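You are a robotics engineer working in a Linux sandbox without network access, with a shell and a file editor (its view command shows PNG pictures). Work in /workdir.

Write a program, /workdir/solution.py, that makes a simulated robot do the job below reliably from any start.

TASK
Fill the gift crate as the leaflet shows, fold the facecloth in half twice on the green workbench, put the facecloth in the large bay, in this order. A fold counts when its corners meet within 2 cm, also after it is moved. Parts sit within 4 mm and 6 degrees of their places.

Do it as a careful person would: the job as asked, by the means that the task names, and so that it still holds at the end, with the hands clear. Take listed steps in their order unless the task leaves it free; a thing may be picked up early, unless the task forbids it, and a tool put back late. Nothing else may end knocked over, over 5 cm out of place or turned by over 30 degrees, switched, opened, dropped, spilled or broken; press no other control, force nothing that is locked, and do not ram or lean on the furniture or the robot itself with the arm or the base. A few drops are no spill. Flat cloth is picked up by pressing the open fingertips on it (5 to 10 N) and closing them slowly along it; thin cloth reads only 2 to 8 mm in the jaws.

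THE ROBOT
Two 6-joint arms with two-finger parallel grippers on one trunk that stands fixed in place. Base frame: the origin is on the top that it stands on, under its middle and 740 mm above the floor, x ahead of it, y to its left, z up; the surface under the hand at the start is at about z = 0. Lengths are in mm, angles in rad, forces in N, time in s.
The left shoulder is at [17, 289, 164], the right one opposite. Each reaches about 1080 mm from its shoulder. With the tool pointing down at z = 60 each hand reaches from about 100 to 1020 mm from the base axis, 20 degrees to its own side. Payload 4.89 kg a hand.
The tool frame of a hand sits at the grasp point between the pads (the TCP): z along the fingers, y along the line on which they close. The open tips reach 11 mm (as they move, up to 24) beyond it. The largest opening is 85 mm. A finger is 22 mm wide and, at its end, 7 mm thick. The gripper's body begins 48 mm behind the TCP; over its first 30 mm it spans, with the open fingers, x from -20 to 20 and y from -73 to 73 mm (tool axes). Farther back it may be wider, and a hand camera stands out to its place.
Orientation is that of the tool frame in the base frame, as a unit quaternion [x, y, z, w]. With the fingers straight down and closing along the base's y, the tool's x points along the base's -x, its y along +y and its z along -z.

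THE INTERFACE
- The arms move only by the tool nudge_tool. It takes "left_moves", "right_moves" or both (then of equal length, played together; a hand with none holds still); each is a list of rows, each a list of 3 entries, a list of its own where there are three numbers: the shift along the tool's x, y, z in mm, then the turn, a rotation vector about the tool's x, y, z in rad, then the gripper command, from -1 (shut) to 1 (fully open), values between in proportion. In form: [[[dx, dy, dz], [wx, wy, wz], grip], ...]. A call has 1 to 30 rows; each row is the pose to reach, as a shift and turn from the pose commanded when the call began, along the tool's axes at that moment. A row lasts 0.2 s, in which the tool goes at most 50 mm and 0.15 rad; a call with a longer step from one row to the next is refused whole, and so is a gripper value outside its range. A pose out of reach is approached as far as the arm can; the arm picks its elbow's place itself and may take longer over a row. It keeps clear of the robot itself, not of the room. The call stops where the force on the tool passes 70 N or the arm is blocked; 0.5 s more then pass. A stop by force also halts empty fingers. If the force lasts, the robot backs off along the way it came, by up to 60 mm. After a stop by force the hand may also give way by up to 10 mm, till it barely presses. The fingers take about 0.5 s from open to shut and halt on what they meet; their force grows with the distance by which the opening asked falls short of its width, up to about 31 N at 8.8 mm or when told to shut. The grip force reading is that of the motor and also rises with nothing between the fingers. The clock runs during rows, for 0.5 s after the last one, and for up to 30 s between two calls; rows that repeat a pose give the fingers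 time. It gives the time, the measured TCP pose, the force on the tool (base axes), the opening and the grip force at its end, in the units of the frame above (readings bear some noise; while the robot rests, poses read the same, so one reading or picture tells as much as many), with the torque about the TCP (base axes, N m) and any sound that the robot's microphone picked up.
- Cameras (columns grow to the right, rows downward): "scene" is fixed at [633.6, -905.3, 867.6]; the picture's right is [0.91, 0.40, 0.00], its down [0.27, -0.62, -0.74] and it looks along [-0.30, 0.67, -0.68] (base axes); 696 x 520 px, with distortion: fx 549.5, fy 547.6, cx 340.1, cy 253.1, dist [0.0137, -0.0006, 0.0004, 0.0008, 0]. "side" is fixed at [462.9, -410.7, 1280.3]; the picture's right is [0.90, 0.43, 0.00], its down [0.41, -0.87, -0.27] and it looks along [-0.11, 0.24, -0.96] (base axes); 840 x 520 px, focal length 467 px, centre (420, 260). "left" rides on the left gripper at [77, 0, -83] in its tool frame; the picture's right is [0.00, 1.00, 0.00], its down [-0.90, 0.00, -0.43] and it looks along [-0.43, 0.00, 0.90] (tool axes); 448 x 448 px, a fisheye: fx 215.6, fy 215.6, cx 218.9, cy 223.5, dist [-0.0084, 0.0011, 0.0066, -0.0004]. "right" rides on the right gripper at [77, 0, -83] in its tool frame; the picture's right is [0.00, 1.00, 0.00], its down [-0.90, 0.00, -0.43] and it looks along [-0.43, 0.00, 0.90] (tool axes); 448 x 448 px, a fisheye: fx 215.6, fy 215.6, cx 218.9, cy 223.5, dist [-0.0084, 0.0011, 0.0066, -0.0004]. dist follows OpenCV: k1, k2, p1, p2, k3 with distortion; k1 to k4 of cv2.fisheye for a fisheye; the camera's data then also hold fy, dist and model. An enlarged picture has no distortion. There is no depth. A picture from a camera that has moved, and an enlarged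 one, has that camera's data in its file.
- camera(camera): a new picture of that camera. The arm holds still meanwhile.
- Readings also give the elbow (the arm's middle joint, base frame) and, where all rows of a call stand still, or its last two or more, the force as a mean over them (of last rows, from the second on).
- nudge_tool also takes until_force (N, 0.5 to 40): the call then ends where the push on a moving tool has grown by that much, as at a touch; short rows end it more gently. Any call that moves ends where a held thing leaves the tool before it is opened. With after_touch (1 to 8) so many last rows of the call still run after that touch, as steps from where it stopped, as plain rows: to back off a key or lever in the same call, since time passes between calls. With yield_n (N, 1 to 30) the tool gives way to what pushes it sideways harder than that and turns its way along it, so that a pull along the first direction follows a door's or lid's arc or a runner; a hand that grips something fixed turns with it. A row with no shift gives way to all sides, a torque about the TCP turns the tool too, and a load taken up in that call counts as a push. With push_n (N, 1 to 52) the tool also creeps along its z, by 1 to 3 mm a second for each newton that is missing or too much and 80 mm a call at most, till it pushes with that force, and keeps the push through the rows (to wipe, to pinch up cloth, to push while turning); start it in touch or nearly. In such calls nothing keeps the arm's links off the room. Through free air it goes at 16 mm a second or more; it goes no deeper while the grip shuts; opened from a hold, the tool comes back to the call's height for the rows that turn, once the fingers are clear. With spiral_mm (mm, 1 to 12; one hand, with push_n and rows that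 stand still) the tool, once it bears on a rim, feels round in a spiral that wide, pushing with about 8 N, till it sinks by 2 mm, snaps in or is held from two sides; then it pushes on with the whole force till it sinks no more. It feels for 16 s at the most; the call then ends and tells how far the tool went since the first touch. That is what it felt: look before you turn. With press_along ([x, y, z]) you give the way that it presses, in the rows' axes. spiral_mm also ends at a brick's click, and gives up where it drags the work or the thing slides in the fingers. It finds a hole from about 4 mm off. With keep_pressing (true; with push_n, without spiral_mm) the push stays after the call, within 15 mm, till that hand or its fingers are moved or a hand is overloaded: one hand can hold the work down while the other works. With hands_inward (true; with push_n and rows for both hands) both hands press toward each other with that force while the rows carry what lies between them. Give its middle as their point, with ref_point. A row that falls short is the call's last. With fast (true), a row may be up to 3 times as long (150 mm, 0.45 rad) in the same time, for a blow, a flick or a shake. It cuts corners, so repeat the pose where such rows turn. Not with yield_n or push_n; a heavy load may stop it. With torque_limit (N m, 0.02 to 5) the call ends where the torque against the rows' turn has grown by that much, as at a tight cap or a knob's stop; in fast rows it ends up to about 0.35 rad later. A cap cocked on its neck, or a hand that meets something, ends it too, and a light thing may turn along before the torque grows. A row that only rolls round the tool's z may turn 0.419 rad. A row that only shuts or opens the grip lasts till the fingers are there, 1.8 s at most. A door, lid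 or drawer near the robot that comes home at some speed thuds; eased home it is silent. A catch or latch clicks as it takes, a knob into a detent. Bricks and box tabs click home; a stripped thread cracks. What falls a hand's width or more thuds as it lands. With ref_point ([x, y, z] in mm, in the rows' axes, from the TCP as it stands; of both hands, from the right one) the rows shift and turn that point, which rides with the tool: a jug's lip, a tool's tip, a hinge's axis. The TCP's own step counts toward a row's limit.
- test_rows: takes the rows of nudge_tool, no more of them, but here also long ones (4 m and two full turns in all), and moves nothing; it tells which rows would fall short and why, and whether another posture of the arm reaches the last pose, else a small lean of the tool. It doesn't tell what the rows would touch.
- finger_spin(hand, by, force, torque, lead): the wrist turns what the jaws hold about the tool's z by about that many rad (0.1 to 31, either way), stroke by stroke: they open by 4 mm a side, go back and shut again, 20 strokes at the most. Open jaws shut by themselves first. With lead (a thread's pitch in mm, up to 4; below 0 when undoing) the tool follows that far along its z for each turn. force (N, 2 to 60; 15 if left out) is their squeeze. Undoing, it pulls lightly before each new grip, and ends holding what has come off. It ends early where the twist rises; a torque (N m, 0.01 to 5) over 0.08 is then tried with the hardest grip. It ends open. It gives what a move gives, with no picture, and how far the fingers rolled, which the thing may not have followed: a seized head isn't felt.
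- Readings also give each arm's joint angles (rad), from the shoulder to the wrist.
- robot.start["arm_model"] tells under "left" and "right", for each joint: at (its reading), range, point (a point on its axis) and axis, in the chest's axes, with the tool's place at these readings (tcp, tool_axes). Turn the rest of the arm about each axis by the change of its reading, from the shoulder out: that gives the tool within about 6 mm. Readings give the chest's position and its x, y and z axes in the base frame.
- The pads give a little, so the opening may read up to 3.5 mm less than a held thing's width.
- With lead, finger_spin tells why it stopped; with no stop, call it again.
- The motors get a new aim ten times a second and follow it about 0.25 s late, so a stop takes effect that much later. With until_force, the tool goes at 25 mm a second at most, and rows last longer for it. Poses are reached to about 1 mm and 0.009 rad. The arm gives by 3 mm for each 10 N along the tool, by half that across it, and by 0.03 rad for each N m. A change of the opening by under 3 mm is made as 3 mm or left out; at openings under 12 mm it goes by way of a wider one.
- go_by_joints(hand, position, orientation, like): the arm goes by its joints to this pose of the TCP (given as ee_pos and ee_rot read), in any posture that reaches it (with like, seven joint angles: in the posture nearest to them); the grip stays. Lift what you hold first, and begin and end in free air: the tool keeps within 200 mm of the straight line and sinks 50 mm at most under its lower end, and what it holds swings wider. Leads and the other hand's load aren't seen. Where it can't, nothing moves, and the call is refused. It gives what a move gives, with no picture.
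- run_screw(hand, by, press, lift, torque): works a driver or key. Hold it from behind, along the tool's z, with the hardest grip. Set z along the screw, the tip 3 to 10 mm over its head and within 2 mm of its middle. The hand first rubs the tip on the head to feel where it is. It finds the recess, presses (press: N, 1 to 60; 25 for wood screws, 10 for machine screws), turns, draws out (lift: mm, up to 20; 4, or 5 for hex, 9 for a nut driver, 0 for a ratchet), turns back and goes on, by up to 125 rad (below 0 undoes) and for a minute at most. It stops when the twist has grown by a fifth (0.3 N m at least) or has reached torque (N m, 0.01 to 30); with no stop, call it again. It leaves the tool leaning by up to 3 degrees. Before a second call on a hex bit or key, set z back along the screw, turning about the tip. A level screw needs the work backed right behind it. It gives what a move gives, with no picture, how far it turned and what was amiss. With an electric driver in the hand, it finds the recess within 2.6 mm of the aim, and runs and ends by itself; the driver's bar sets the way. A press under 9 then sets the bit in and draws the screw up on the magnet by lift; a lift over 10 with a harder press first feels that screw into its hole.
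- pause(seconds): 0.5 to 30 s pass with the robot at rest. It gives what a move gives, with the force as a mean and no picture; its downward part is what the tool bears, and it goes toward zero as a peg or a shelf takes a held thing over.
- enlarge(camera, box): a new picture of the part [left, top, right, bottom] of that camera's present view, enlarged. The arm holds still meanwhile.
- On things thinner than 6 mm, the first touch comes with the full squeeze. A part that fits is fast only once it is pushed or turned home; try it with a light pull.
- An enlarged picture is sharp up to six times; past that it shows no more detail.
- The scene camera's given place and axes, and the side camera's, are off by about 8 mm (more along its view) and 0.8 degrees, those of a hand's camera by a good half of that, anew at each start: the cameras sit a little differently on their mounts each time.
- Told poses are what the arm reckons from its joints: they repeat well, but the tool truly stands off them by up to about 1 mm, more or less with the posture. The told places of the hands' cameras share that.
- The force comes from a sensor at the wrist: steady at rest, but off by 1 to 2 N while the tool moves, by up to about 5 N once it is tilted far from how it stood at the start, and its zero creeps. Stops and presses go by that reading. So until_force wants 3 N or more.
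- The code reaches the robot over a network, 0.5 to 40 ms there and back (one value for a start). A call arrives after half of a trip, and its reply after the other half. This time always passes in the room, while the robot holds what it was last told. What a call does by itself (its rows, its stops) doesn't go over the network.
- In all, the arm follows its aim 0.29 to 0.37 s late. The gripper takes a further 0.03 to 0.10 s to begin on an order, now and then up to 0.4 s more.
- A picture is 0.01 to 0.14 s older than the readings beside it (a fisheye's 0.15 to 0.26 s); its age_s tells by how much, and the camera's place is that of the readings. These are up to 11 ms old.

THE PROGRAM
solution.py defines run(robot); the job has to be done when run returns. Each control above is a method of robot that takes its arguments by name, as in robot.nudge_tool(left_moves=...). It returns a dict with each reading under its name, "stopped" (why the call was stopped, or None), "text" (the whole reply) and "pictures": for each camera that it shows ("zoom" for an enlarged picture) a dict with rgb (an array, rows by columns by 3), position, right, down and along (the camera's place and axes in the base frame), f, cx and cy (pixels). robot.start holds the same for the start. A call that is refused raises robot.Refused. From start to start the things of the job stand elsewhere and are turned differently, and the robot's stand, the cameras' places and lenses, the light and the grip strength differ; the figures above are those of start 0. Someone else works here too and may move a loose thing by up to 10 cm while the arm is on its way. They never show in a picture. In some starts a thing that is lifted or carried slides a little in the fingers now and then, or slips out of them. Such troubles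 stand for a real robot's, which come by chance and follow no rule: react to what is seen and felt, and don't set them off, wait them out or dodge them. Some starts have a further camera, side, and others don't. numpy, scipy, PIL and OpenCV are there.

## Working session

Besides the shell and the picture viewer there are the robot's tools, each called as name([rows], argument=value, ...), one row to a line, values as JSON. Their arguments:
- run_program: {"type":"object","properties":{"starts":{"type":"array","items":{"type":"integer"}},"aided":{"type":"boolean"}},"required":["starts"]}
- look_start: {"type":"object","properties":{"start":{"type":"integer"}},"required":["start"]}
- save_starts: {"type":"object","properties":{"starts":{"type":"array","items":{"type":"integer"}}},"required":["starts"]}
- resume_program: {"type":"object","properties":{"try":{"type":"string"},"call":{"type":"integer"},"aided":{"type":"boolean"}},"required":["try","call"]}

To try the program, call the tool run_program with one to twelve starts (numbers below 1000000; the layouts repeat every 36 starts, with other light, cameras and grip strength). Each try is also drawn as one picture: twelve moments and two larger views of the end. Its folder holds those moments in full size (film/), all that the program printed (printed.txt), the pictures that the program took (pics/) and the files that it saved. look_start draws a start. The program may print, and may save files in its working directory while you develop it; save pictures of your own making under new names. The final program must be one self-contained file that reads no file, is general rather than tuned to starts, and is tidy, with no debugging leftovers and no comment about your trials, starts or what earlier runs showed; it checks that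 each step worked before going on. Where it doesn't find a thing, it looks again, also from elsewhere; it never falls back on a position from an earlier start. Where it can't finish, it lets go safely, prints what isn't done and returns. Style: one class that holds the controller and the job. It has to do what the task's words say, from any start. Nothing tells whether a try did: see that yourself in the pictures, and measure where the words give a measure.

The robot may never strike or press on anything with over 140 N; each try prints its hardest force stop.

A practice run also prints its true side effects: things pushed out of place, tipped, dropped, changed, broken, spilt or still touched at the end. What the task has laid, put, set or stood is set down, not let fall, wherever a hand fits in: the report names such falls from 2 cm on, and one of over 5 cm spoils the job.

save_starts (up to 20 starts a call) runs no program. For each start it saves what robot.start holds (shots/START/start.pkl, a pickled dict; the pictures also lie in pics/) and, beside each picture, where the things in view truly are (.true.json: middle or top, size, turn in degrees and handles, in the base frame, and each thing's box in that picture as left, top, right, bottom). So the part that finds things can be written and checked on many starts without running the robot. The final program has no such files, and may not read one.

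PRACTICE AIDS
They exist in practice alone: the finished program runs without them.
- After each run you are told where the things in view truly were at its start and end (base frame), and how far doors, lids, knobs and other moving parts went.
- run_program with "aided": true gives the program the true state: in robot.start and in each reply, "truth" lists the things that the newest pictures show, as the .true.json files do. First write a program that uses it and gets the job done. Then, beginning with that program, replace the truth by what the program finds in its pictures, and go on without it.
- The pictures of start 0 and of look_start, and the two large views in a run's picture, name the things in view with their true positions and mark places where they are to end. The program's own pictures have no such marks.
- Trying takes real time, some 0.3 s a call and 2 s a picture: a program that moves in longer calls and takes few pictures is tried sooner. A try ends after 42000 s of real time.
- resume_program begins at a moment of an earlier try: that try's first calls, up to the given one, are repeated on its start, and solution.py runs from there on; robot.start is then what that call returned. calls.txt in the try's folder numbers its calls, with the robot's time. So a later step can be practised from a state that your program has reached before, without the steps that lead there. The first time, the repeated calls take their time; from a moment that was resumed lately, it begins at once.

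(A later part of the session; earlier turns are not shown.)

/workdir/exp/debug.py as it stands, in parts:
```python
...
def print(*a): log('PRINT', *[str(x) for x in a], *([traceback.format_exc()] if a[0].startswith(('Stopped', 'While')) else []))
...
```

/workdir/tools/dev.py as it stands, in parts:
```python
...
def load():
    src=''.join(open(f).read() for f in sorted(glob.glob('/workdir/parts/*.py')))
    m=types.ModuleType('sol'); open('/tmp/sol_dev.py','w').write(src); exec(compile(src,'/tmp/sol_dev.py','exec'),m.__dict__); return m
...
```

```bash
cd /workdir; sed -n 60,135p runs/056_start20/log.txt | cut -c1-215
```

```text
      > take call 117 t 166.1 right short@[401.3, -288.9, 26.0] z[-0.0, 0.0, 1.0] yaw89.9 sup0.97 .. [401.31, -288.95, 45.99, -0.0, -0.0, -1.57]
         shut [401.6, -288.5, 46.1, 0.01, 0.0, -1.57] 4.1 [-1.3, -0.1, 0.7]
         shut [401.6, -288.5, 46.1, 0.01, 0.0, -1.57] 4.1 [-1.5, 0.0, 0.8]
      = right
    = right
  > seat call 123 t 174.8 right ['short', -97.0, -75.0, 0.0] 1
DROP short [411.4, -131.4, 104.3] rel [-96.98, -75.18, 104.75]
PRINT Trying again: the right arm was stopped: scripted
  > in_place call 126 t 181.8 right ['short', -97.0, -75.0, 0.0]
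     note v38 crate crate@[507.4, -54.2, -0.6] z[-0.0, -0.001, 1.0] yaw1.1 sup0.94 TRUE [507.0, -56.0, 20.0] yaw 91.0 tilt 0
    = False
PRINT Trying again: the short divider is not seen in its place
  > pick call 131 t 182.8 short
     note v40 leaflet leaflet@[191.3, 11.8, -0.0] z[0.0, 0.0, 1.0] yaw4.6 sup0.63 TRUE [192.0, 11.0, 133.0] yaw 94.0 tilt 0
    > lift call 131 t 182.8 short 1
       note v41 short 1 short@[467.6, -288.8, 26.0] z[-0.0, -0.0, 1.0] yaw89.9 sup0.86 TRUE [467.0, -290.0, 26.0] yaw 90.0 tilt 0
       note v42 short 1 short@[467.7, -288.8, 26.0] z[0.0, 0.0, 1.0] yaw90.1 sup0.91 TRUE [467.0, -290.0, 26.0] yaw 90.0 tilt 0
      > take call 137 t 190.7 right short@[467.7, -288.8, 26.0] z[0.0, 0.0, 1.0] yaw90.1 sup0.91 .. [467.65, -288.82, 45.98, -0.0, 0.0, 1.57]
         shut [467.2, -289.0, 45.6, 0.0, -0.01, 1.57] 4.1 [0.1, -0.7, 0.2]
         shut [467.2, -289.0, 45.6, 0.0, -0.01, 1.57] 4.1 [0.1, -0.5, 0.1]
      = right
    = right
  > seat call 143 t 199.4 right ['short', -97.0, -75.0, 0.0] 0
     note v44 crate crate@[507.2, -54.3, -0.5] z[-0.0, -0.001, 1.0] yaw1.1 sup0.95 TRUE [507.0, -56.0, 20.0] yaw 91.0 tilt 0
     carried v46 short@[414.1, -129.9, 87.7] z[0.001, 0.002, 1.0] yaw1.0 sup0.30 moved [2.1, 0.72, 3.41] gap 4.1 TRUE [411.0, -131.0, 84.0] yaw 1.0 tilt 0
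PRINT Trying again: the right arm was stopped: it cannot get there
  > seat call 152 t 212.2 right ['short', -97.0, -75.0, 0.0] 0
     note v48 crate crate@[507.4, -54.3, -0.4] z[-0.0, -0.001, 1.0] yaw1.1 sup0.95 TRUE [507.0, -56.0, 20.0] yaw 91.0 tilt 0
     carried v50 short@[411.3, -131.7, 85.7] z[0.036, 0.003, 0.999] yaw1.0 sup0.32 moved [-0.17, -0.08, 1.8] gap 4.1 TRUE [409.0, -133.0, 81.0] yaw 1.0 tilt 0
     note v52 crate crate@[508.2, -54.5, -0.2] z[-0.0, -0.001, 1.0] yaw1.1 sup0.93 TRUE [507.0, -56.0, 20.0] yaw 91.0 tilt 0
     carried v54 short@[414.6, -131.9, 60.5] z[0.039, 0.003, 0.999] yaw1.1 sup0.32 moved [1.88, -0.87, -0.91] gap 4.1 TRUE [410.0, -132.0, 57.0] yaw 1.0 tilt 3
     note v56 crate crate@[508.1, -54.6, -0.2] z[-0.0, -0.001, 1.0] yaw1.1 sup0.95 TRUE [507.0, -56.0, 20.0] yaw 91.0 tilt 0
     carried v58 short@[413.3, -130.3, 61.5] z[-0.03, -0.004, 1.0] yaw0.9 sup0.35 moved [0.39, 0.99, 0.13] gap 4.1 TRUE [409.0, -131.0, 58.0] yaw 1.0 tilt 0
    > lower call 179 t 228.4 right ['short', -97.0, -75.0, 0.0] 0 [408.0, -132.6, 77.1, 0.0, -0.05, 0.01] [0.09, -0.09, -0.01]
       STOP 180  the force on the tool changed by as much as was a [407.5, -131.9, 75.9, 0.0, -0.05, 0.01] [-0.8, -0.6, 0.9]
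      > rub call 180 t 229.7 right 1.5 1.2 0.0 [407.5, -131.9, 75.9, 0.0, -0.05, 0.01] [0.12, -0.15, 0.0]
       STOP 182  the force on the tool changed by as much as was a [407.2, -132.1, 75.9, 0.0, -0.05, 0.01] [0.1, 0.4, 1.4]
      > rub call 182 t 235.1 right 1.5 1.2 0.0 [407.2, -132.1, 75.9, 0.0, -0.05, 0.01] [-0.04, 0.01, -0.01]
       STOP 184  the force on the tool changed by as much as was a [407.5, -132.4, 75.9, 0.0, -0.05, 0.01] [-0.6, -0.4, 0.7]
      > rub call 184 t 240.5 right 2.0 1.2 0.0 [407.5, -132.4, 75.9, 0.0, -0.05, 0.01] [0.08, -0.11, -0.01]
       STOP 186  the force on the tool changed by as much as was a [407.7, -132.3, 75.9, 0.0, -0.05, 0.01] [-0.1, -1.4, 1.3]
      > rub call 186 t 245.9 right 2.0 1.2 0.0 [407.7, -132.3, 75.9, 0.0, -0.05, 0.01] [0.2, -0.07, 0.0]
       STOP 188  the force on the tool changed by as much as was a [407.7, -132.4, 75.9, 0.0, -0.05, 0.01] [0.7, -1.0, 0.8]
      > rub call 188 t 251.2 right 2.5 1.2 0.0 [407.7, -132.4, 75.9, 0.0, -0.05, 0.01] [0.15, 0.06, 0.0]
       STOP 190  the force on the tool changed by as much as was a [407.4, -132.1, 75.8, 0.0, -0.05, 0.01] [0.2, -0.5, 1.0]
      = False
    > withdraw call 190 t 256.7 right ['short', -97.0, -75.0, 0.0] 0
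       note v60 crate crate@[507.1, -54.6, -0.3] z[-0.0, -0.0, 1.0] yaw0.8 sup0.95 TRUE [506.0, -56.0, 20.0] yaw 91.0 tilt 0
       carried v62 short@[411.8, -132.2, 59.8] z[-0.033, -0.0, 0.999] yaw0.7 sup0.30 moved [-0.61, -0.81, -0.88] gap 4.1 TRUE [408.0, -132.0, 57.0] yaw 1.0 tilt 2
       note v64 crate crate@[506.9, -54.5, -0.3] z[-0.0, 0.0, 1.0] yaw0.9 sup0.94 TRUE [506.0, -56.0, 20.0] yaw 91.0 tilt 0
       carried v66 short@[411.8, -131.7, 70.6] z[0.067, -0.003, 0.998] yaw0.7 sup0.45 moved [-0.01, 0.57, 2.24] gap 4.1 TRUE [408.0, -133.0, 66.0] yaw 1.0 tilt 4
     note v68 crate crate@[507.0, -54.7, -0.4] z[-0.001, -0.0, 1.0] yaw0.8 sup0.95 TRUE [506.0, -56.0, 20.0] yaw 91.0 tilt 0
     carried v70 short@[412.1, -131.7, 60.2] z[0.046, 0.004, 0.999] yaw0.9 sup0.38 moved [0.58, -0.66, -1.49] gap 4.1 TRUE [408.0, -132.0, 57.0] yaw 1.0 tilt 3
     note v72 crate crate@[507.4, -54.8, -0.1] z[-0.002, -0.0, 1.0] yaw0.7 sup0.95 TRUE [506.0, -56.0, 20.0] yaw 91.0 tilt 0
PRINT Trying again: the short divider cannot be made out in the fingers
  > seat call 221 t 273.2 right ['short', -97.0, -75.0, 0.0] 0
     note v76 crate crate@[507.2, -54.5, -0.2] z[-0.002, -0.001, 1.0] yaw0.8 sup0.95 TRUE [506.0, -56.0, 20.0] yaw 91.0 tilt 0
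     carried v78 short@[410.3, -130.3, 86.7] z[0.011, 0.006, 1.0] yaw1.0 sup0.30 moved [-0.98, 0.47, 2.24] gap 4.1 TRUE [407.0, -131.0, 81.0] yaw 1.0 tilt 1
     note v80 crate crate@[507.2, -54.3, -0.3] z[-0.002, -0.001, 1.0] yaw0.8 sup0.95 TRUE [506.0, -56.0, 20.0] yaw 91.0 tilt 0
PRINT Trying again: the short divider cannot be made out in the fingers
  > set_down call 237 t 283.9 right
     STOP 240  the force on the tool changed by as much as was a [417.3, -363.8, 47.1, -0.0, -0.15, 1.6] [-0.9, -0.7, 0.5]
     note v82 short 0 short@[418.9, -360.4, 34.1] z[-0.156, 0.151, 0.976] yaw90.6 sup0.00 TRUE [410.0, -370.0, 10.0] yaw 91.0 tilt 90
  > pick call 242 t 293.9 short
     note v82 leaflet leaflet@[191.3, 11.8, -0.0] z[0.0, 0.0, 1.0] yaw4.6 sup0.63 TRUE [192.0, 11.0, 133.0] yaw 94.0 tilt 0
    > lift call 242 t 293.9 short 0
       note v83 short 0 short@[423.7, -365.2, 34.2] z[-0.166, 0.111, 0.98] yaw91.4 sup0.47 TRUE [410.0, -370.0, 10.0] yaw 91.0 tilt 90
      > survey call 248 t 303.9
        > add_parts call 257 t 315.7 ['..', '..', '..']
           note v87 short 0 short@[410.3, -368.5, 10.0] z[1.0, 0.024, 0.0] yaw91.4 sup0.98 TRUE [410.0, -370.0, 10.0] yaw 91.0 tilt 90
           note v87 short 1 short@[600.7, -289.1, 18.0] z[0.002, 0.001, 1.0] yaw87.2 sup0.52 TRUE [599.0, -290.0, 26.0] yaw 90.0 tilt 0
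        > add_parts call 266 t 330.8 ['..', '..', '..']
        > add_parts call 276 t 347.8 ['..', '..', '..']
        > add_parts call 282 t 357.5 ['..', '..']
PRINT Trying again: the short divider is no longer where it was seen
  > pick call 282 t 357.5 short
```

```bash
cd /workdir; cat parts/20_camera.py | sed -n 1,120p; cat tools/t_d2.py | head -30; cat tools/vv.py
```

```text
    # ------------------------------------------------------------------ cameras

    def lens_in_tool(self, hand):
        """The told place and axes of a hand's camera in its tool frame."""
        place, axes = self.tool(hand)
        view = self.as_view(self.start["pictures"][hand], hand)
        return axes.T @ (view["place"] - place), axes.T @ view["axes"]

    @staticmethod
    def as_view(picture, camera):
        axes = Rotation.from_matrix(np.array([picture["right"], picture["down"], picture["along"]]).T).as_matrix()
        return {"rgb": np.asarray(picture["rgb"]), "camera": camera, "axes": axes,
                "place": np.array(picture["position"], float), "model": picture.get("model"),
                "f": np.array([picture["f"], picture.get("fy", picture["f"])]),
                "middle": np.array([picture["cx"], picture["cy"]]) - 0.5, "dist": picture.get("dist")}

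    def eye(self, view):
        """Place and axes of a view's camera, with what is known of its mount's error."""
        mount = self.mount.get(view["camera"], np.zeros(6))
        return view["place"] + view["axes"] @ mount[:3], view["axes"] @ self.turn(mount[3:])

    def project(self, view, points):
        """Pixels of points; those behind the camera come to lie far outside the picture."""
        place, axes = self.eye(view)
        local = (np.asarray(points, float) - place) @ axes
        depth = np.maximum(local[..., 2:], 1e-3)
        flat = local[..., :2] / depth
        if view["model"] == "fisheye":
            radius = np.maximum(np.linalg.norm(flat, axis=-1, keepdims=True), 1e-9)
            angle = np.arctan(radius)
            flat = flat / radius * angle * np.polyval([*view["dist"][::-1], 1.0], angle**2)
        return np.clip(view["middle"] + view["f"] * flat, -1e4, 1e4)

    def rays(self, view, pixels):
        flat = (np.asarray(pixels, float) - view["middle"]) / view["f"]
        if view["model"] == "fisheye":
            radius = np.maximum(np.linalg.norm(flat, axis=-1, keepdims=True), 1e-9)
            angle = radius / np.polyval([*view["dist"][::-1], 1.0], radius**2)
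            flat = flat / radius * np.tan(np.minimum(angle, 1.5))
        return np.concatenate([flat, np.ones_like(flat[..., :1])], axis=-1) @ self.eye(view)[1].T

    def on_level(self, view, pixels, z):
        """Where the rays of these pixels meet the level z."""
        place, rays = self.eye(view)[0], self.rays(view, pixels)
        return place + rays * ((z - place[2]) / np.minimum(rays[..., 2:], -1e-3))

    @staticmethod
    def sample(image, pixels, outside=0.0):
        """Bilinear values of an image at any array of pixels."""
        flat = np.asarray(pixels, np.float32).reshape(-1, 2)
        padded = np.zeros((-(-len(flat) // 1024) * 1024, 2), np.float32)
        padded[:len(flat)] = flat
        values = cv2.remap(image, padded.reshape(-1, 1024, 2), None, cv2.INTER_LINEAR, borderValue=(outside,) * 4)
        return values.reshape((-1,) + image.shape[2:])[:len(flat)].reshape(np.shape(pixels)[:-1] + image.shape[2:])

    def look(self, hand, points=None, margin=0.0):
        """A picture of a hand's camera: the whole view, or enlarged to these points and a margin round them."""
        if not self.at_rest:
            # A picture is older than the readings, so the arms have to stand still for a moment before it.
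            self.call("pause", seconds=0.5)
        if points is None:
            view = self.as_view(self.call("camera", camera=hand)["pictures"][hand], hand)
        else:
            view = self.as_view(self.call("enlarge", camera=hand, box=self.box_round(hand, points, margin))
                                ["pictures"]["zoom"], hand)
        view["tool"], view["gap"] = self.tool(hand), self.opening(hand)
        return view

    def lens_view(self, hand, place, axes):
        """What is known of a hand camera's view, were the tool to stand there."""
        return dict(self.as_view(self.start["pictures"][hand], hand), place=place + axes @ self.lens[hand][0],
                    axes=axes @ self.lens[hand][1], tool=(place, axes), gap=self.gap[hand])

    def box_round(self, hand, points, margin):
        lens = self.lens_view(hand, *self.tool(hand))
        place, axes = self.eye(lens)
        around = np.atleast_2d(points)[:, None, :] + margin * np.r_[np.eye(3), -np.eye(3)]
        local = (around.reshape(-1, 3) - place) @ axes
        flat = local[:, :2] / np.maximum(local[:, 2:], 1.0)
        half = np.clip(np.ptp(flat, axis=0).max() / 2, 0.14, 1.1)
        middle = np.clip((flat.min(axis=0) + flat.max(axis=0)) / 2, half - [1.3, 1.5], [1.3, 1.5] - half)
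        corners = np.array([[*(middle + half * np.array(signs)), 1.0] for signs in itertools.product((-1, 1), repeat=2)])
        pixels = self.project(lens, place + corners @ axes.T)
        box = [pixels[:2, 0].max(), pixels[::2, 1].max(), pixels[2:, 0].min(), pixels[1::2, 1].min()]
        return [int(np.clip(round(value), 0, lens["rgb"].shape[0])) for value in box]

    def over(self, hand, point, height, yaw=0.0, pitch=0.0):
        """The pose with the camera this high over a point; a pitch turns the camera towards straight down."""
        pose = self.at(point, height, yaw, self.lean_to(-self.heading(yaw), pitch))
        return self.shifted(pose, -self.axes(pose) @ self.lens[hand][0])

    def vantage(self, hand, eyes, points, yaws=None, beside=()):
        """A pose with the camera at one of the eyes that sees the points and keeps clear, also of these poses of the other arm."""
        points, best = np.atleast_2d(points), (-np.inf, None)
        for rank, eye in enumerate(np.asarray(eyes, float)):
            sight = self.unit(points.mean(axis=0) - eye)
            lean = self.lean_to(sight, np.arccos(-sight[2])) if yaws is None else (0.0, 0.0)
            for yaw in np.arange(0.0, 2 * np.pi, np.pi / 4) if yaws is None else yaws:
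                pose = self.at(eye, None, yaw, lean)
                pose = self.unwound(hand, self.shifted(pose, -self.axes(pose) @ self.lens[hand][0]))
                room = self.clearance(hand, pose)
                if room > 5.0:
                    room = min([room] + [self.arms_apart({hand: pose, self.other(hand): other}) - 20.0 for other in beside])
                    seen = self.visible(self.lens_view(hand, pose[:3], self.axes(pose)), points).mean()
                    merit = min(room, 35.0) + 80.0 * seen - 2.0 * abs(pose[5] - self.pose(hand)[5]) - abs(self.twist(hand, pose)) - 3.0 * rank
                    if room > 5.0 and merit > best[0]:
                        best = (merit, pose)
        return best[1]

    def look_from(self, hand, eyes, points, margin, yaws=None):
        """An enlarged view of points from one of the eyes, as a list: empty if the hand can't get to any."""
        pose = self.vantage(hand, eyes, points, yaws)
        if pose is None:
            return []
        try:
            self.travel(hand, pose, gap=FULL_GAP)
        except RuntimeError:
            return []
        return [self.look(hand, points, margin)]
from dev import *
def ld(s,ids,run='054'):
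    j=job(s%36); V=[pickle.load(open('/workdir/runs/%s_start%d/v%03d.pkl'%(run,s,i),'rb')) for i in ids]; v=V[-1]; j.gain=v['gain']; j.mount=v['mount']; j.seated=v['seated']; j.held=v['held']; j.now.update(v['now'])
    for n,t in v['things'].items(): j.note(n,t)
    for w in V: j.widen_bench(w)
    return j,V
if __name__=='__main__':
    j,V=ld(27,(14,15,16))
    for g in j.divider_guesses(V):
        f=j.fit(g,V,9.); print(g['kind'],g['place'],g['axes'][:,0],'ov %.2f'%j.overlap(g,V),'->',f['place'],'sup %.2f ov %.2f'%(f['support'],j.overlap(f,V)),j.rests(f))
    for s,ids in ((61,(49,50)),(20,(22,23)),(27,(28,29)),(13,(25,26))):
        j,V=ld(s,ids); c=j.things['crate']['place']
        print(s,[ (v['camera'],(j.eye(v)[0]-c).round(),v['tag'][-10:]) for v in V])
    j,V=ld(20,(23,)); v=V[0]; j.shade(v,'brown'); H=np.dstack(v['hsv'])
    for p in ((232,150),(240,190),(250,230),(258,260),(225,120),(300,380),(200,400)): print(p,H[p[1],p[0]])
    j,V=ld(20,(22,)); v=V[0]; j.shade(v,'brown'); H=np.dstack(v['hsv'])
    for p in ((232,100),(232,250),(200,420),(150,410),(260,400)): print(p,H[p[1],p[0]])
from dev import *
# vv.py run ncols scale ids...   draws the views with the things known at that time
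run='/workdir/runs/'+sys.argv[1]; s=int(run.split('start')[1].split('_')[0]); j=job(s%36 if s>=40 else s); ims=[]
for i in sys.argv[4:]:
    v=pickle.load(open(run+'/v%03d.pkl'%int(i),'rb')); j.mount=v['mount']
    th=[t for n,t in v['things'].items()]
    h=v['held'][v['camera']]
    if h: th.append(dict(h,place=v['tool'][0]+v['tool'][1]@h['place'],axes=v['tool'][1]@h['axes']))
    im=draw(j,v,th) if not i.startswith('0') else bgr(v)
    cv2.putText(im,i+' '+v['camera']+' '+v['tag'].split('/')[-1],(3,16),0,.55,(0,0,255),2); ims.append(im)
montage(ims,int(sys.argv[2]),'/workdir/view/a.png',float(sys.argv[3])); print(ims[0].shape)
```

```bash
cd /workdir; cat parts/25_fit.py
```

```text
    # ------------------------------------------------------------------ colours

    def balance(self, view):
        """Take a camera's colour cast from the green of the bench."""
        logs = np.log(cv2.GaussianBlur(view["rgb"].astype(np.float32), (0, 0), 0.8) + 8.0)
        red, blue = logs[..., 0] - logs[..., 1], logs[..., 2] - logs[..., 1]
        green = (abs(red + 0.27) < 0.18) & (abs(blue + 0.16) < 0.28) & (logs[..., 1] > 4.55)
        if green.mean() > 0.02:
            self.gain[view["camera"]] = np.exp([-0.23 - np.median(red[green]), 0.0, -0.14 - np.median(blue[green])])

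    @staticmethod
    def ramp(values, low, high):
        return np.clip((values - low) / (high - low), 0.0, 1.0)

    def shade(self, view, colour):
        """Per pixel, from 0 to 1, how well it matches a colour."""
        if "hsv" not in view:
            view["smooth"] = cv2.GaussianBlur(view["rgb"].astype(np.float32), (0, 0), 0.7)
            balanced = view["smooth"] * (self.gain[view["camera"]] / 255.0).astype(np.float32)
            view["hsv"] = cv2.split(cv2.cvtColor(balanced, cv2.COLOR_RGB2HSV))
        if colour not in view:
            hue, saturation, value = view["hsv"]
            middle, spread, least = COLOURS[colour]
            if colour in ("wood", "brown"):
                hue = hue - 4.0 * self.ramp(saturation, 0.6, 1.0)
            if colour == "brown":
                hue = hue - np.clip(hue - middle, 0.0, 8.0 * self.ramp(value, 0.36, 0.2))
            match = self.ramp(abs(self.wrap(hue, middle, 360.0) - middle), spread + 2.0, spread - 2.0)
            match = match * self.ramp(saturation, least - 0.05, least + 0.05) * self.ramp(value, 0.05, 0.13)
            if colour == "white":
                match = self.ramp(saturation, 0.27, 0.19) * self.ramp(value, 0.3, 0.45)
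            elif colour == "orange":
                match = match * self.ramp(saturation + value, 1.3, 1.42)
            elif colour == "brown":
                match = match * self.ramp(saturation + value, 1.48, 1.36)
            view[colour] = match.astype(np.float32)
        return view[colour]

    # ------------------------------------------------------------------ fitting shapes to pictures

    @staticmethod
    def box(half, middle=(0.0, 0.0, 0.0)):
        return np.array(list(itertools.product((-1.0, 1.0), repeat=3))) * half + middle

    @staticmethod
    def rings(profile):
        angles = np.linspace(0.0, 2 * np.pi, 36, endpoint=False)
        return np.concatenate([np.c_[radius * np.cos(angles), radius * np.sin(angles), np.full(36, z)]
                               for z, radius in profile])

    def shape(self, kind):
        """A thing as convex solids in its own frame, each with its colour."""
        if kind == "crate":
            return [(self.box(CRATE_HALF, (0.0, 0.0, CRATE_HALF[2])), "wood")]
        if kind == "leaflet":
            return [(np.array([[x, y, z] for x, z in LEAFLET_FACE for y in (-LEAFLET_HALF, LEAFLET_HALF)]), "white")]
        if kind in DIVIDERS:
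            return [(self.box(DIVIDERS[kind]), "brown")]
        radius, shoulder, neck, cap_radius, height = BOTTLES[kind]
        neck_radius = min(cap_radius, radius - 4.0) - 1.0
        body = [(0.0, radius - 1.5), (1.5, radius), (shoulder, radius),
                ((shoulder + neck) / 2, 0.6 * radius + 0.4 * neck_radius), (neck, neck_radius)]
        cap = [(neck, cap_radius), (height - 0.8, cap_radius), (height, cap_radius - 0.8)]
        return [(self.rings(body) - UP * height / 2, kind), (self.rings(cap) - UP * height / 2, "white")]

    def thing(self, kind, place, axes):
        return {"kind": kind, "place": np.array(place, float), "axes": np.array(axes, float), "support": 0.0}

    @staticmethod
    def placed(thing, points):
        return thing["place"] + np.asarray(points, float) @ thing["axes"].T

    def corners(self, thing):
        return self.placed(thing, np.concatenate([points for points, _ in self.shape(thing["kind"])]))

    def visible(self, view, points):
        """Which points lie inside the picture and are not hidden by the gripper."""
        pixels = self.project(view, points)
        seen = np.all((pixels > 3.0) & (pixels < np.array(view["rgb"].shape[1::-1]) - 4.0), axis=-1)
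        place, axes = view["tool"]
        origin, ways = (self.eye(view)[0] - place) @ axes, (points - self.eye(view)[0]) @ axes + 1e-9
        for middle, half in self.hand_boxes(view["gap"]):
            cuts = (np.array([np.subtract(middle, half) - 3.0, np.add(middle, half) + 3.0]) - origin) / ways[..., None, :]
            enter, leave = cuts.min(axis=-2).max(axis=-1), cuts.max(axis=-2).min(axis=-1)
            seen &= (enter > leave) | (enter > 1.0) | (leave < 0.0)
        return seen

    def silhouette(self, view, thing, points):
        """Points along the outline of a solid, in its own frame, with the outward normals in the picture."""
        pixels = self.project(view, self.placed(thing, points))
        hull = cv2.convexHull(pixels.astype(np.float32), returnPoints=False)[:, 0]
        starts, ends = points[hull], points[np.roll(hull, -1)]
        lengths = np.linalg.norm(ends - starts, axis=1)
        counts = np.where(lengths > 6.0, np.ceil(np.sqrt(lengths) * 2.5), np.where(lengths > 3.7, 4, 1)).astype(int)
        edges = np.repeat(np.arange(len(hull)), counts)
        shares = np.concatenate([(np.arange(count) + 1.0) / (count + 1.0) for count in counts])[:, None]
        own = starts[edges] + shares * (ends - starts)[edges]
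        along = (self.project(view, self.placed(thing, own + 0.01 * (ends - starts)[edges]))
                 - self.project(view, self.placed(thing, own)))
        normals = along[:, ::-1] * [1.0, -1.0] / np.maximum(np.linalg.norm(along, axis=1, keepdims=True), 1e-9)
        return own, normals

    def find_edges(self, view, thing, reach):
        """For points of a thing's outline the nearby edges in a picture, as far as reach to either side."""
        solids, found = self.shape(thing["kind"]), []
        scale = np.linalg.norm(thing["place"] - self.eye(view)[0]) / view["f"][0]
        offsets = np.arange(-np.ceil(reach / scale) - 4.0, np.ceil(reach / scale) + 4.1, 0.5)
        for index, (points, colour) in enumerate(solids):
            own, normals = self.silhouette(view, thing, points)
            pixels = self.project(view, self.placed(thing, own))
            keep = self.visible(view, self.placed(thing, own)) & (self.placed(thing, own)[:, 2] > thing.get("hidden below", -np.inf))
            if len(solids) > 1:
                cover = cv2.convexHull(self.project(view, self.placed(thing, solids[1 - index][0])).astype(np.float32))
                covered = np.array([cv2.pointPolygonTest(cover, pixel, True) > -1.5 for pixel in pixels.tolist()])
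                cap_in_front = (self.eye(view)[0] - thing["place"]) @ thing["axes"][:, 2] > solids[1][0][:, 2].min()
                keep &= ~covered | (cap_in_front and index == 1)
            if not keep.any():
                continue
            own, normals, pixels = own[keep], normals[keep], pixels[keep]
            lines = pixels[:, None] + offsets[:, None] * normals[:, None]
            match = ndimage.uniform_filter1d(self.sample(self.shade(view, colour), lines), 4, axis=1)
            slope = np.linalg.norm(ndimage.gaussian_filter1d(self.sample(view["smooth"], lines), 1.2, axis=1, order=1), axis=2)
            dark = self.ramp(self.sample(view["hsv"][2], lines), 0.3, 0.18)
            slope = slope + 40.0 * dark * np.maximum(-ndimage.gaussian_filter1d(match, 1.2, axis=1, order=1), 0.0)
            inside = np.maximum(match[:, 4:-12], match[:, 1:-15])
            step = inside * (1.0 - (0.4 if colour == "white" else 0.9) * match[:, 14:-2])
            peak = (slope[:, 8:-8] >= slope[:, 7:-9]) & (slope[:, 8:-8] >= slope[:, 9:-7])
            score = step * np.sqrt(np.minimum(slope[:, 8:-8] / 8.0, 1.0)) * (0.3 + 0.7 * peak)
            best = (score * (1.0 - 0.35 * abs(offsets[8:-8]) / offsets[-9])).argmax(axis=1)
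            rows = np.arange(len(best))
            before, top, after = (slope[rows, best + 8 + k] for k in (-1, 0, 1))
            shift = offsets[best + 8] + np.clip(0.25 * (after - before) / np.maximum(2 * top - before - after, 1e-3), -0.25, 0.25)
            found.append((own, normals, pixels + shift[:, None] * normals, score[rows, best], shift))
        if not found:
            return None
        own, normals, targets, weights, shifts = (np.concatenate(column) for column in zip(*found))
        return {"view": view, "own": own, "normals": normals, "targets": targets, "weights": weights,
                "shifts": shifts, "scale": scale}

    def fit(self, thing, views, reach=12.0, slack=None, calibrate=None, frame=np.eye(3)):
        """The thing moved onto its outlines in the views; with calibrate, that hand's camera is set right too.

        slack tells how freely it may shift along and turn about the axes of the frame.
        Its support is the share of the outline that lies on a matching edge.
        """
        slack = np.r_[SLACK_FREE if slack is None else slack, 0.4, MOUNT_SLACK if calibrate else []]
        values = np.r_[np.zeros(7), self.mount[calibrate] if calibrate else []]
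        moved = dict(thing)

        def misses(values, edges):
            moved.update(place=thing["place"] + frame @ values[:3], axes=self.turn(frame @ values[3:6]) @ thing["axes"])
            if calibrate:
                self.mount[calibrate] = values[7:]
            return np.concatenate([(np.sum((self.project(e["view"], self.placed(moved, e["own"])) - e["targets"])
                                           * e["normals"], axis=1) + values[6]) * e["scale"] for e in edges])

        while True:
            edges = [e for e in (self.find_edges(view, moved, reach) for view in views) if e]
            if not edges:
                return dict(thing, support=0.0)
            if reach < 1.0:
                break
            trust = np.concatenate([self.ramp(e["weights"], 0.1, 0.6) / (0.3 + e["scale"] + reach / 4)**2 for e in edges])
            steps = np.diag(np.minimum(slack, 1.0) * 1e-3)
            slopes = np.array([(misses(values + step, edges) - misses(values - step, edges)) / (2 * step.max()) for step in steps]).T
            for _ in range(4):
                miss = misses(values, edges)
                weights = trust / (1.0 + (miss / (0.15 + reach / 5))**2)
                values = values - np.linalg.solve(slopes.T @ (weights[:, None] * slopes) + np.diag(slack**-2.0),
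                                                  slopes.T @ (weights * miss) + values / slack**2)
            misses(values, edges)
            reach *= 0.65
        good = np.concatenate([(e["weights"] > 0.3) & (abs(e["shifts"]) < 0.8 + 0.6 / e["scale"]) for e in edges])
        return dict(moved, support=good.sum() / (len(good) + 4.0), swell=values[6])
```

```bash
cd /workdir/tools; rm -f ../view/a.png; python3 vv.py 056_start20 4 0.7 039 040 045 046 053 054 073 074
```

```text
(448, 448, 3)
```

View /workdir/view/a.png

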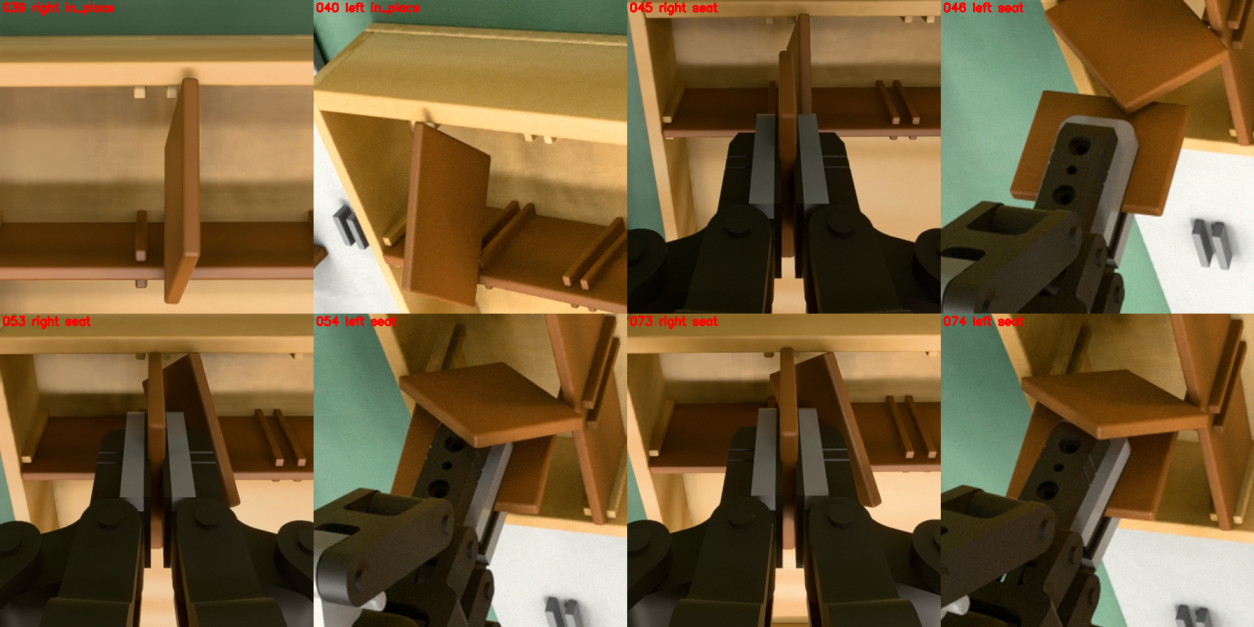

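```bash
cd /workdir; f() { sed -n "$2,$3p" runs/056_start$1/log.txt | grep -v 'note v.* crate\|add_parts\|leaflet leaflet' | sed 's/\([0-9]\)\.[0-9]\+/\1/g' | cut -c1-170; }; echo ---47; f 47 455 520; echo ---45; f 45 436 500
```

```text
---47
    > survey call 960 t 1287
PRINT Trying again: the teal flask was not found
FAILED teal 476
> fill call 993 t 1329 ['orange', -97, 0, 0]
  > pick call 993 t 1329 orange
    > lift call 993 t 1329 orange 0
       note v308 orange 0 orange@[288, -400, 19] z[-0, -0, 0] yaw94 sup0 TRUE [287, -401, 20] yaw -86 tilt 90
       note v309 orange 0 orange@[288, -400, 19] z[-0, -0, 0] yaw94 sup0 TRUE [287, -401, 20] yaw -86 tilt 90
      > take call 999 t 1338 right orange@[288, -400, 19] z[-0, -0, 0] yaw94 sup0 .. [310, -403, 33, 0, 0, 0]
         shut [310, -403, 33, 0, 0, 0] 38 [-1, 1, -0]
      = right
    = right
  > hand_over call 1005 t 1347 right
     carried v311 orange@[493, -153, 164] z[-0, 0, 0] yaw165 sup0 moved [-1, 1, 0] gap 38 TRUE [494, -155, 164] yaw -124 tilt 46
    > take call 1011 t 1360 left orange@[493, -153, 164] z[-0, 0, 0] yaw165 sup0 .. [468, -128, 198, -0, -0, -0]
       shut [468, -128, 198, -0, -0, -0] 32 [-2, 0, 1]
    = left
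  > seat call 1018 t 1374 left ['orange', -97, 0, 0] 0
DROP orange [426, -107, 198] rel [-84, -8, 199]
PRINT Trying again: the left arm was stopped: scripted
  > in_place call 1020 t 1378 left ['orange', -97, 0, 0]
    = False
PRINT Trying again: the orange bottle is not seen in its place
  > pick call 1025 t 1379 orange
    > survey call 1025 t 1379
         note v318 orange 0 orange@[497, -161, 23] z[0, -0, 0] yaw84 sup0 TRUE [496, -163, 25] yaw -96 tilt 90
    > lift call 1059 t 1425 orange 0
       note v327 orange 0 orange@[496, -162, 23] z[0, -0, -0] yaw84 sup0 TRUE [496, -163, 25] yaw -96 tilt 90
       note v328 orange 0 orange@[496, -162, 23] z[0, -0, 0] yaw84 sup0 TRUE [496, -163, 25] yaw -96 tilt 90
      > take call 1065 t 1434 right orange@[496, -162, 23] z[0, -0, 0] yaw84 sup0 .. [475, -160, 38, 0, -0, -0]
         shut [475, -160, 38, 0, 0, -0] 38 [-0, 0, -0]
      = right
    = right
  > hand_over call 1071 t 1443 right
     carried v330 orange@[492, -155, 165] z[-0, 0, 0] yaw134 sup0 moved [0, 0, 0] gap 38 TRUE [493, -157, 166] yaw 62 tilt 46
    > take call 1078 t 1458 left orange@[492, -155, 165] z[-0, 0, 0] yaw134 sup0 .. [467, -130, 199, -0, -0, -0]
       shut [467, -130, 200, -0, -0, -0] 32 [-1, 0, 2]
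    = left
  > seat call 1085 t 1474 left ['orange', -97, 0, 0] 0
     carried v334 orange@[409, -100, 146] z[-0, 0, 1] yaw95 sup0 moved [-1, 0, -0] gap 33 TRUE [411, -101, 147] yaw 30 tilt 0
    > lower call 1096 t 1489 left ['orange', -97, 0, 0] 0 [411, -99, 137, -0, -0, -1] [-0, 0, 0]
       STOP 1097  the force on the tool changed by as much as was a [411, -99, 98, -0, -0, -1] [0, 0, 1]
      = True
  > in_place call 1099 t 1496 left ['orange', -97, 0, 0]
    = True
FILLED orange 167
> fill call 1104 t 1497 ['purple', -97, 50, 0]
  > pick call 1104 t 1497 purple
    > lift call 1104 t 1497 purple 0
       note v339 purple 0 purple@[374, -484, 36] z[0, -0, 1] yaw-5 sup0 TRUE [374, -485, 36] yaw 116 tilt 0
       note v340 purple 0 purple@[374, -484, 36] z[-0, 0, 1] yaw-5 sup0 TRUE [374, -485, 36] yaw 116 tilt 0
---45
      = right
    = right
  > seat call 717 t 1039 right ['purple', -97, 50, 0] 1
DROP purple [401, 49, 165] rel [-96, 50, 166]
PRINT Trying again: the right arm was stopped: scripted
  > in_place call 721 t 1065 right ['purple', -97, 50, 0]
    = False
PRINT Trying again: the purple jar is not seen in its place
  > pick call 726 t 1066 purple
    > survey call 726 t 1066
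         note v212 purple 0 purple@[538, 153, 28] z[0, 0, 0] yaw175 sup0 TRUE [540, 95, 33] yaw -56 tilt 180
    > lift call 735 t 1076 blue 0
       note v213 blue 0 blue@[550, -305, 43] z[0, -0, 1] yaw-3 sup0 TRUE [552, -305, 47] yaw -179 tilt 0
       note v214 blue 0 blue@[550, -305, 46] z[0, -0, 1] yaw4 sup0 TRUE [552, -305, 47] yaw -179 tilt 0
      > take call 741 t 1088 right blue@[550, -305, 46] z[0, -0, 1] yaw4 sup0 .. [550, -304, 92, 0, 0, 0]
         shut [550, -305, 92, 0, 0, 0] 27 [0, 0, 1]
      = right
    > set_down call 747 t 1096 right
       STOP 750  the force on the tool changed by as much as was a [563, -63, 89, 0, 0, 0] [-0, 0, 1]
       note v214 blue 0 blue@[563, -62, 44] z[0, -0, 1] yaw4 sup0 TRUE [564, -62, 44] yaw -180 tilt 0
PRINT Trying again: there is no room to take the purple jar
  > pick call 753 t 1108 purple
    > survey call 753 t 1108
         note v217 purple 0 purple@[534, 160, 28] z[0, -0, 1] yaw-0 sup0 TRUE [540, 95, 33] yaw -56 tilt 180
    > lift call 762 t 1121 purple 0
      > survey call 765 t 1128
           note v221 purple 0 purple@[559, 144, 36] z[-0, -0, 1] yaw-0 sup0 TRUE [540, 95, 33] yaw -56 tilt 180
PRINT Trying again: the purple jar is no longer where it was seen
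  > pick call 775 t 1139 purple
    > lift call 775 t 1139 purple 0
      > survey call 778 t 1144
           note v225 purple 0 purple@[561, 154, 28] z[-0, 0, 1] yaw0 sup0 TRUE [540, 95, 33] yaw -56 tilt 180
PRINT Trying again: the purple jar is no longer where it was seen
  > pick call 788 t 1155 purple
    > lift call 788 t 1155 purple 0
      > survey call 791 t 1159
           note v229 purple 0 purple@[564, 150, 28] z[-0, -0, 1] yaw0 sup0 TRUE [540, 95, 33] yaw -56 tilt 180
PRINT Trying again: the purple jar is no longer where it was seen
  > pick call 801 t 1173 purple
    > lift call 801 t 1173 purple 0
      > survey call 804 t 1178
           note v233 purple 0 purple@[564, 149, 32] z[-0, 0, 1] yaw0 sup0 TRUE [540, 95, 33] yaw -56 tilt 180
PRINT Trying again: the purple jar is no longer where it was seen
  > pick call 814 t 1192 purple
    > lift call 814 t 1192 purple 0
      > survey call 817 t 1196
           note v245 purple 0 purple@[539, 97, 36] z[0, 0, -1] yaw2 sup0 TRUE [540, 95, 33] yaw -56 tilt 180
PRINT Trying again: the purple jar is no longer where it was seen
```

```bash
cd /workdir; grep -n 'purple' runs/056_start44/log.txt | sed 's/\([0-9]\)\.[0-9]\+/\1/g' | cut -c1-170 | head -12; ls start0/pics
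```

```text
21:     note v16 purple 0 purple@[718, -373, 28] z[-0, -0, 1] yaw-1 sup0 TRUE [719, -374, 28] yaw -167 tilt 0
000_left.json
000_left.png
000_right.json
000_right.png
000_scene.json
000_scene.png
000_side.json
000_side.png
```

```bash
cd /workdir; f() { sed -n "$2,$3p" runs/056_start$1/log.txt | grep -v 'note v.* crate\|add_parts\|leaflet leaflet\|> pick\|> in_place\|  = ' | sed 's/\([0-9][0-9]\)\.[0-9]\+/\1/g' | cut -c1-190; }; f 41 298 352; python3 - <<'E'
import pickle
v=pickle.load(open('/workdir/runs/056_start20/v046.pkl','rb'))
T=v['truth']; T=T['things'] if isinstance(T,dict) else T
for t in T[:20]:
    if 'short' in t['name']: print(t)
E
```

```text
SOUND 477 heard: thud
DROP short [480, 27, 200] rel [-81, 8.19, 200]
PRINT Trying again: the left arm was stopped: scripted
PRINT Trying again: the short divider is not seen in its place
    > survey call 483 t 724
         note v122 short 0 short@[577, -143, 5.8] z[0.128, -0.959, 0.251] yaw6.7 sup0.93 TRUE [578, -144, 2.0] yaw 6.0 tilt 90
         note v122 short 1 short@[406, 72, 2.0] z[0.468, 0.884, -0.0] yaw152 sup0.69 TRUE [408, 70, 2.0] yaw -28 tilt 90
    > lift call 492 t 733 short 1
       note v123 short 1 short@[406, 70, 2.0] z[0.468, 0.884, 0.0] yaw152 sup0.84 TRUE [408, 70, 2.0] yaw -28 tilt 90
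       note v124 short 1 short@[406, 70, 1.9] z[0.47, 0.882, 0.0] yaw151 sup0.72 TRUE [408, 70, 2.0] yaw -28 tilt 90
      > take call 498 t 745 left short@[406, 70, 1.9] z[0.47, 0.882, 0.0] yaw151 sup0.72 .. [396, 75, 23, 0.0, 0.0, -0.49]
         STOP 500  the force on the tool changed by as much as was a [397, 75, 21, -0.0, 0.0, -0.49] [0.0, 0.1, 1.2]
         shut [397, 75, 23, -0.0, -0.0, -0.5] 35 [1.0, 0.4, 2.3]
    > set_down call 505 t 756 left
       STOP 508  the force on the tool changed by as much as was a [626, 77, 27, -0.0, -0.0, -1.29] [-0.1, -0.1, 1.3]
       note v124 short 1 short@[629, 67, 6.8] z[0.962, 0.275, -0.0] yaw105 sup0.00 TRUE [629, 66, 7.0] yaw -75 tilt 90
    > lift call 510 t 766 short 1
       note v125 short 1 short@[627, 66, 6.0] z[0.962, 0.272, 0.0] yaw105 sup0.94 TRUE [629, 66, 7.0] yaw -75 tilt 90
       note v126 short 1 short@[627, 66, 6.1] z[0.962, 0.273, 0.0] yaw105 sup0.94 TRUE [629, 66, 7.0] yaw -75 tilt 90
      > take call 516 t 773 left short@[627, 66, 6.1] z[0.962, 0.273, 0.0] yaw105 sup0.94 .. [627, 66, 27, 0.0, 0.0, -1.29]
         STOP 518  the force on the tool changed by as much as was a [627, 66, 26, 0.0, 0.0, -1.29] [0.1, 0.4, 0.8]
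         shut [627, 66, 28, 0.0, -0.0, -1.3] 35 [0.4, 0.2, 2.2]
  > hand_over call 523 t 784 left
PRINT Trying again: the hands cannot reach each other
  > set_down call 524 t 797 left
     STOP 527  the force on the tool changed by as much as was a [500, -297, 30, -0.0, -0.0, -2.1] [0.4, 0.8, 0.2]
     note v126 short 1 short@[500, -297, 8.7] z[0.862, -0.506, 0.002] yaw59 sup0.00 TRUE [500, -297, 10] yaw -120 tilt 90
    > lift call 529 t 808 short 1
       note v127 short 1 short@[499, -296, 6.1] z[0.862, -0.507, -0.0] yaw59 sup0.94 TRUE [500, -297, 10] yaw -120 tilt 90
       note v128 short 1 short@[499, -296, 10] z[0.862, -0.507, -0.0] yaw59 sup0.97 TRUE [500, -297, 10] yaw -120 tilt 90
      > take call 536 t 823 right short@[499, -296, 10] z[0.862, -0.507, -0.0] yaw59 sup0.97 .. [499, -296, 30, 0.0, 0.0, -0.53]
         STOP 538  the force on the tool changed by as much as was a [499, -296, 28, -0.0, 0.0, -0.53] [-1.3, 0.7, 1.2]
         shut [500, -297, 30, 0.0, -0.0, -0.53] 44 [-1.9, 0.6, 3.9]
  > hand_over call 543 t 834 right
     carried v130 short@[509, -36, 187] z[0.52, 0.521, 0.677] yaw135 sup0.63 moved [-0.51, 1.64, 1.79] gap 44 TRUE [511, -37, 187] yaw -45 tilt 46
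    > take call 548 t 844 left short@[509, -36, 187] z[0.52, 0.521, 0.677] yaw135 sup0.00 .. [519, -25, 200, -0.59, 0.58, -0.78]
       shut [520, -25, 200, -0.58, 0.58, -0.78] 3.9 [0.7, 0.7, -0.3]
       shut [520, -25, 200, -0.58, 0.58, -0.78] 3.9 [0.6, 0.4, -0.2]
  > seat call 555 t 857 left ['short', -97, 25, 0.0] 1
     carried v134 short@[464, 45, 85] z[0.005, -0.002, 1.0] yaw175 sup0.38 moved [-0.22, -0.22, 0.61] gap 3.9 TRUE [466, 45, 84] yaw -5.0 tilt 0
{'name': 'short divider', 'centre': [599.0, -290.0, 26.0], 'size': [45.0, 4.0, 36.0], 'yaw': 90.0, 'tilt': 0, 'foot_top_z': [8.0, 44.0]}
{'name': 'short divider', 'centre': [533.0, -290.0, 26.0], 'size': [45.0, 4.0, 36.0], 'yaw': 90.0, 'tilt': 0, 'foot_top_z': [8.0, 44.0]}
{'name': 'short divider', 'centre': [411.0, -131.0, 84.0], 'size': [45.0, 4.0, 36.0], 'yaw': 1.0, 'tilt': 0, 'foot_top_z': [66.0, 102.0]}
{'name': 'short divider', 'centre': [413.0, -126.0, 46.0], 'size': [45.0, 4.0, 36.0], 'yaw': -179.0, 'tilt': 42, 'foot_top_z': [18.0, 75.0]}
```

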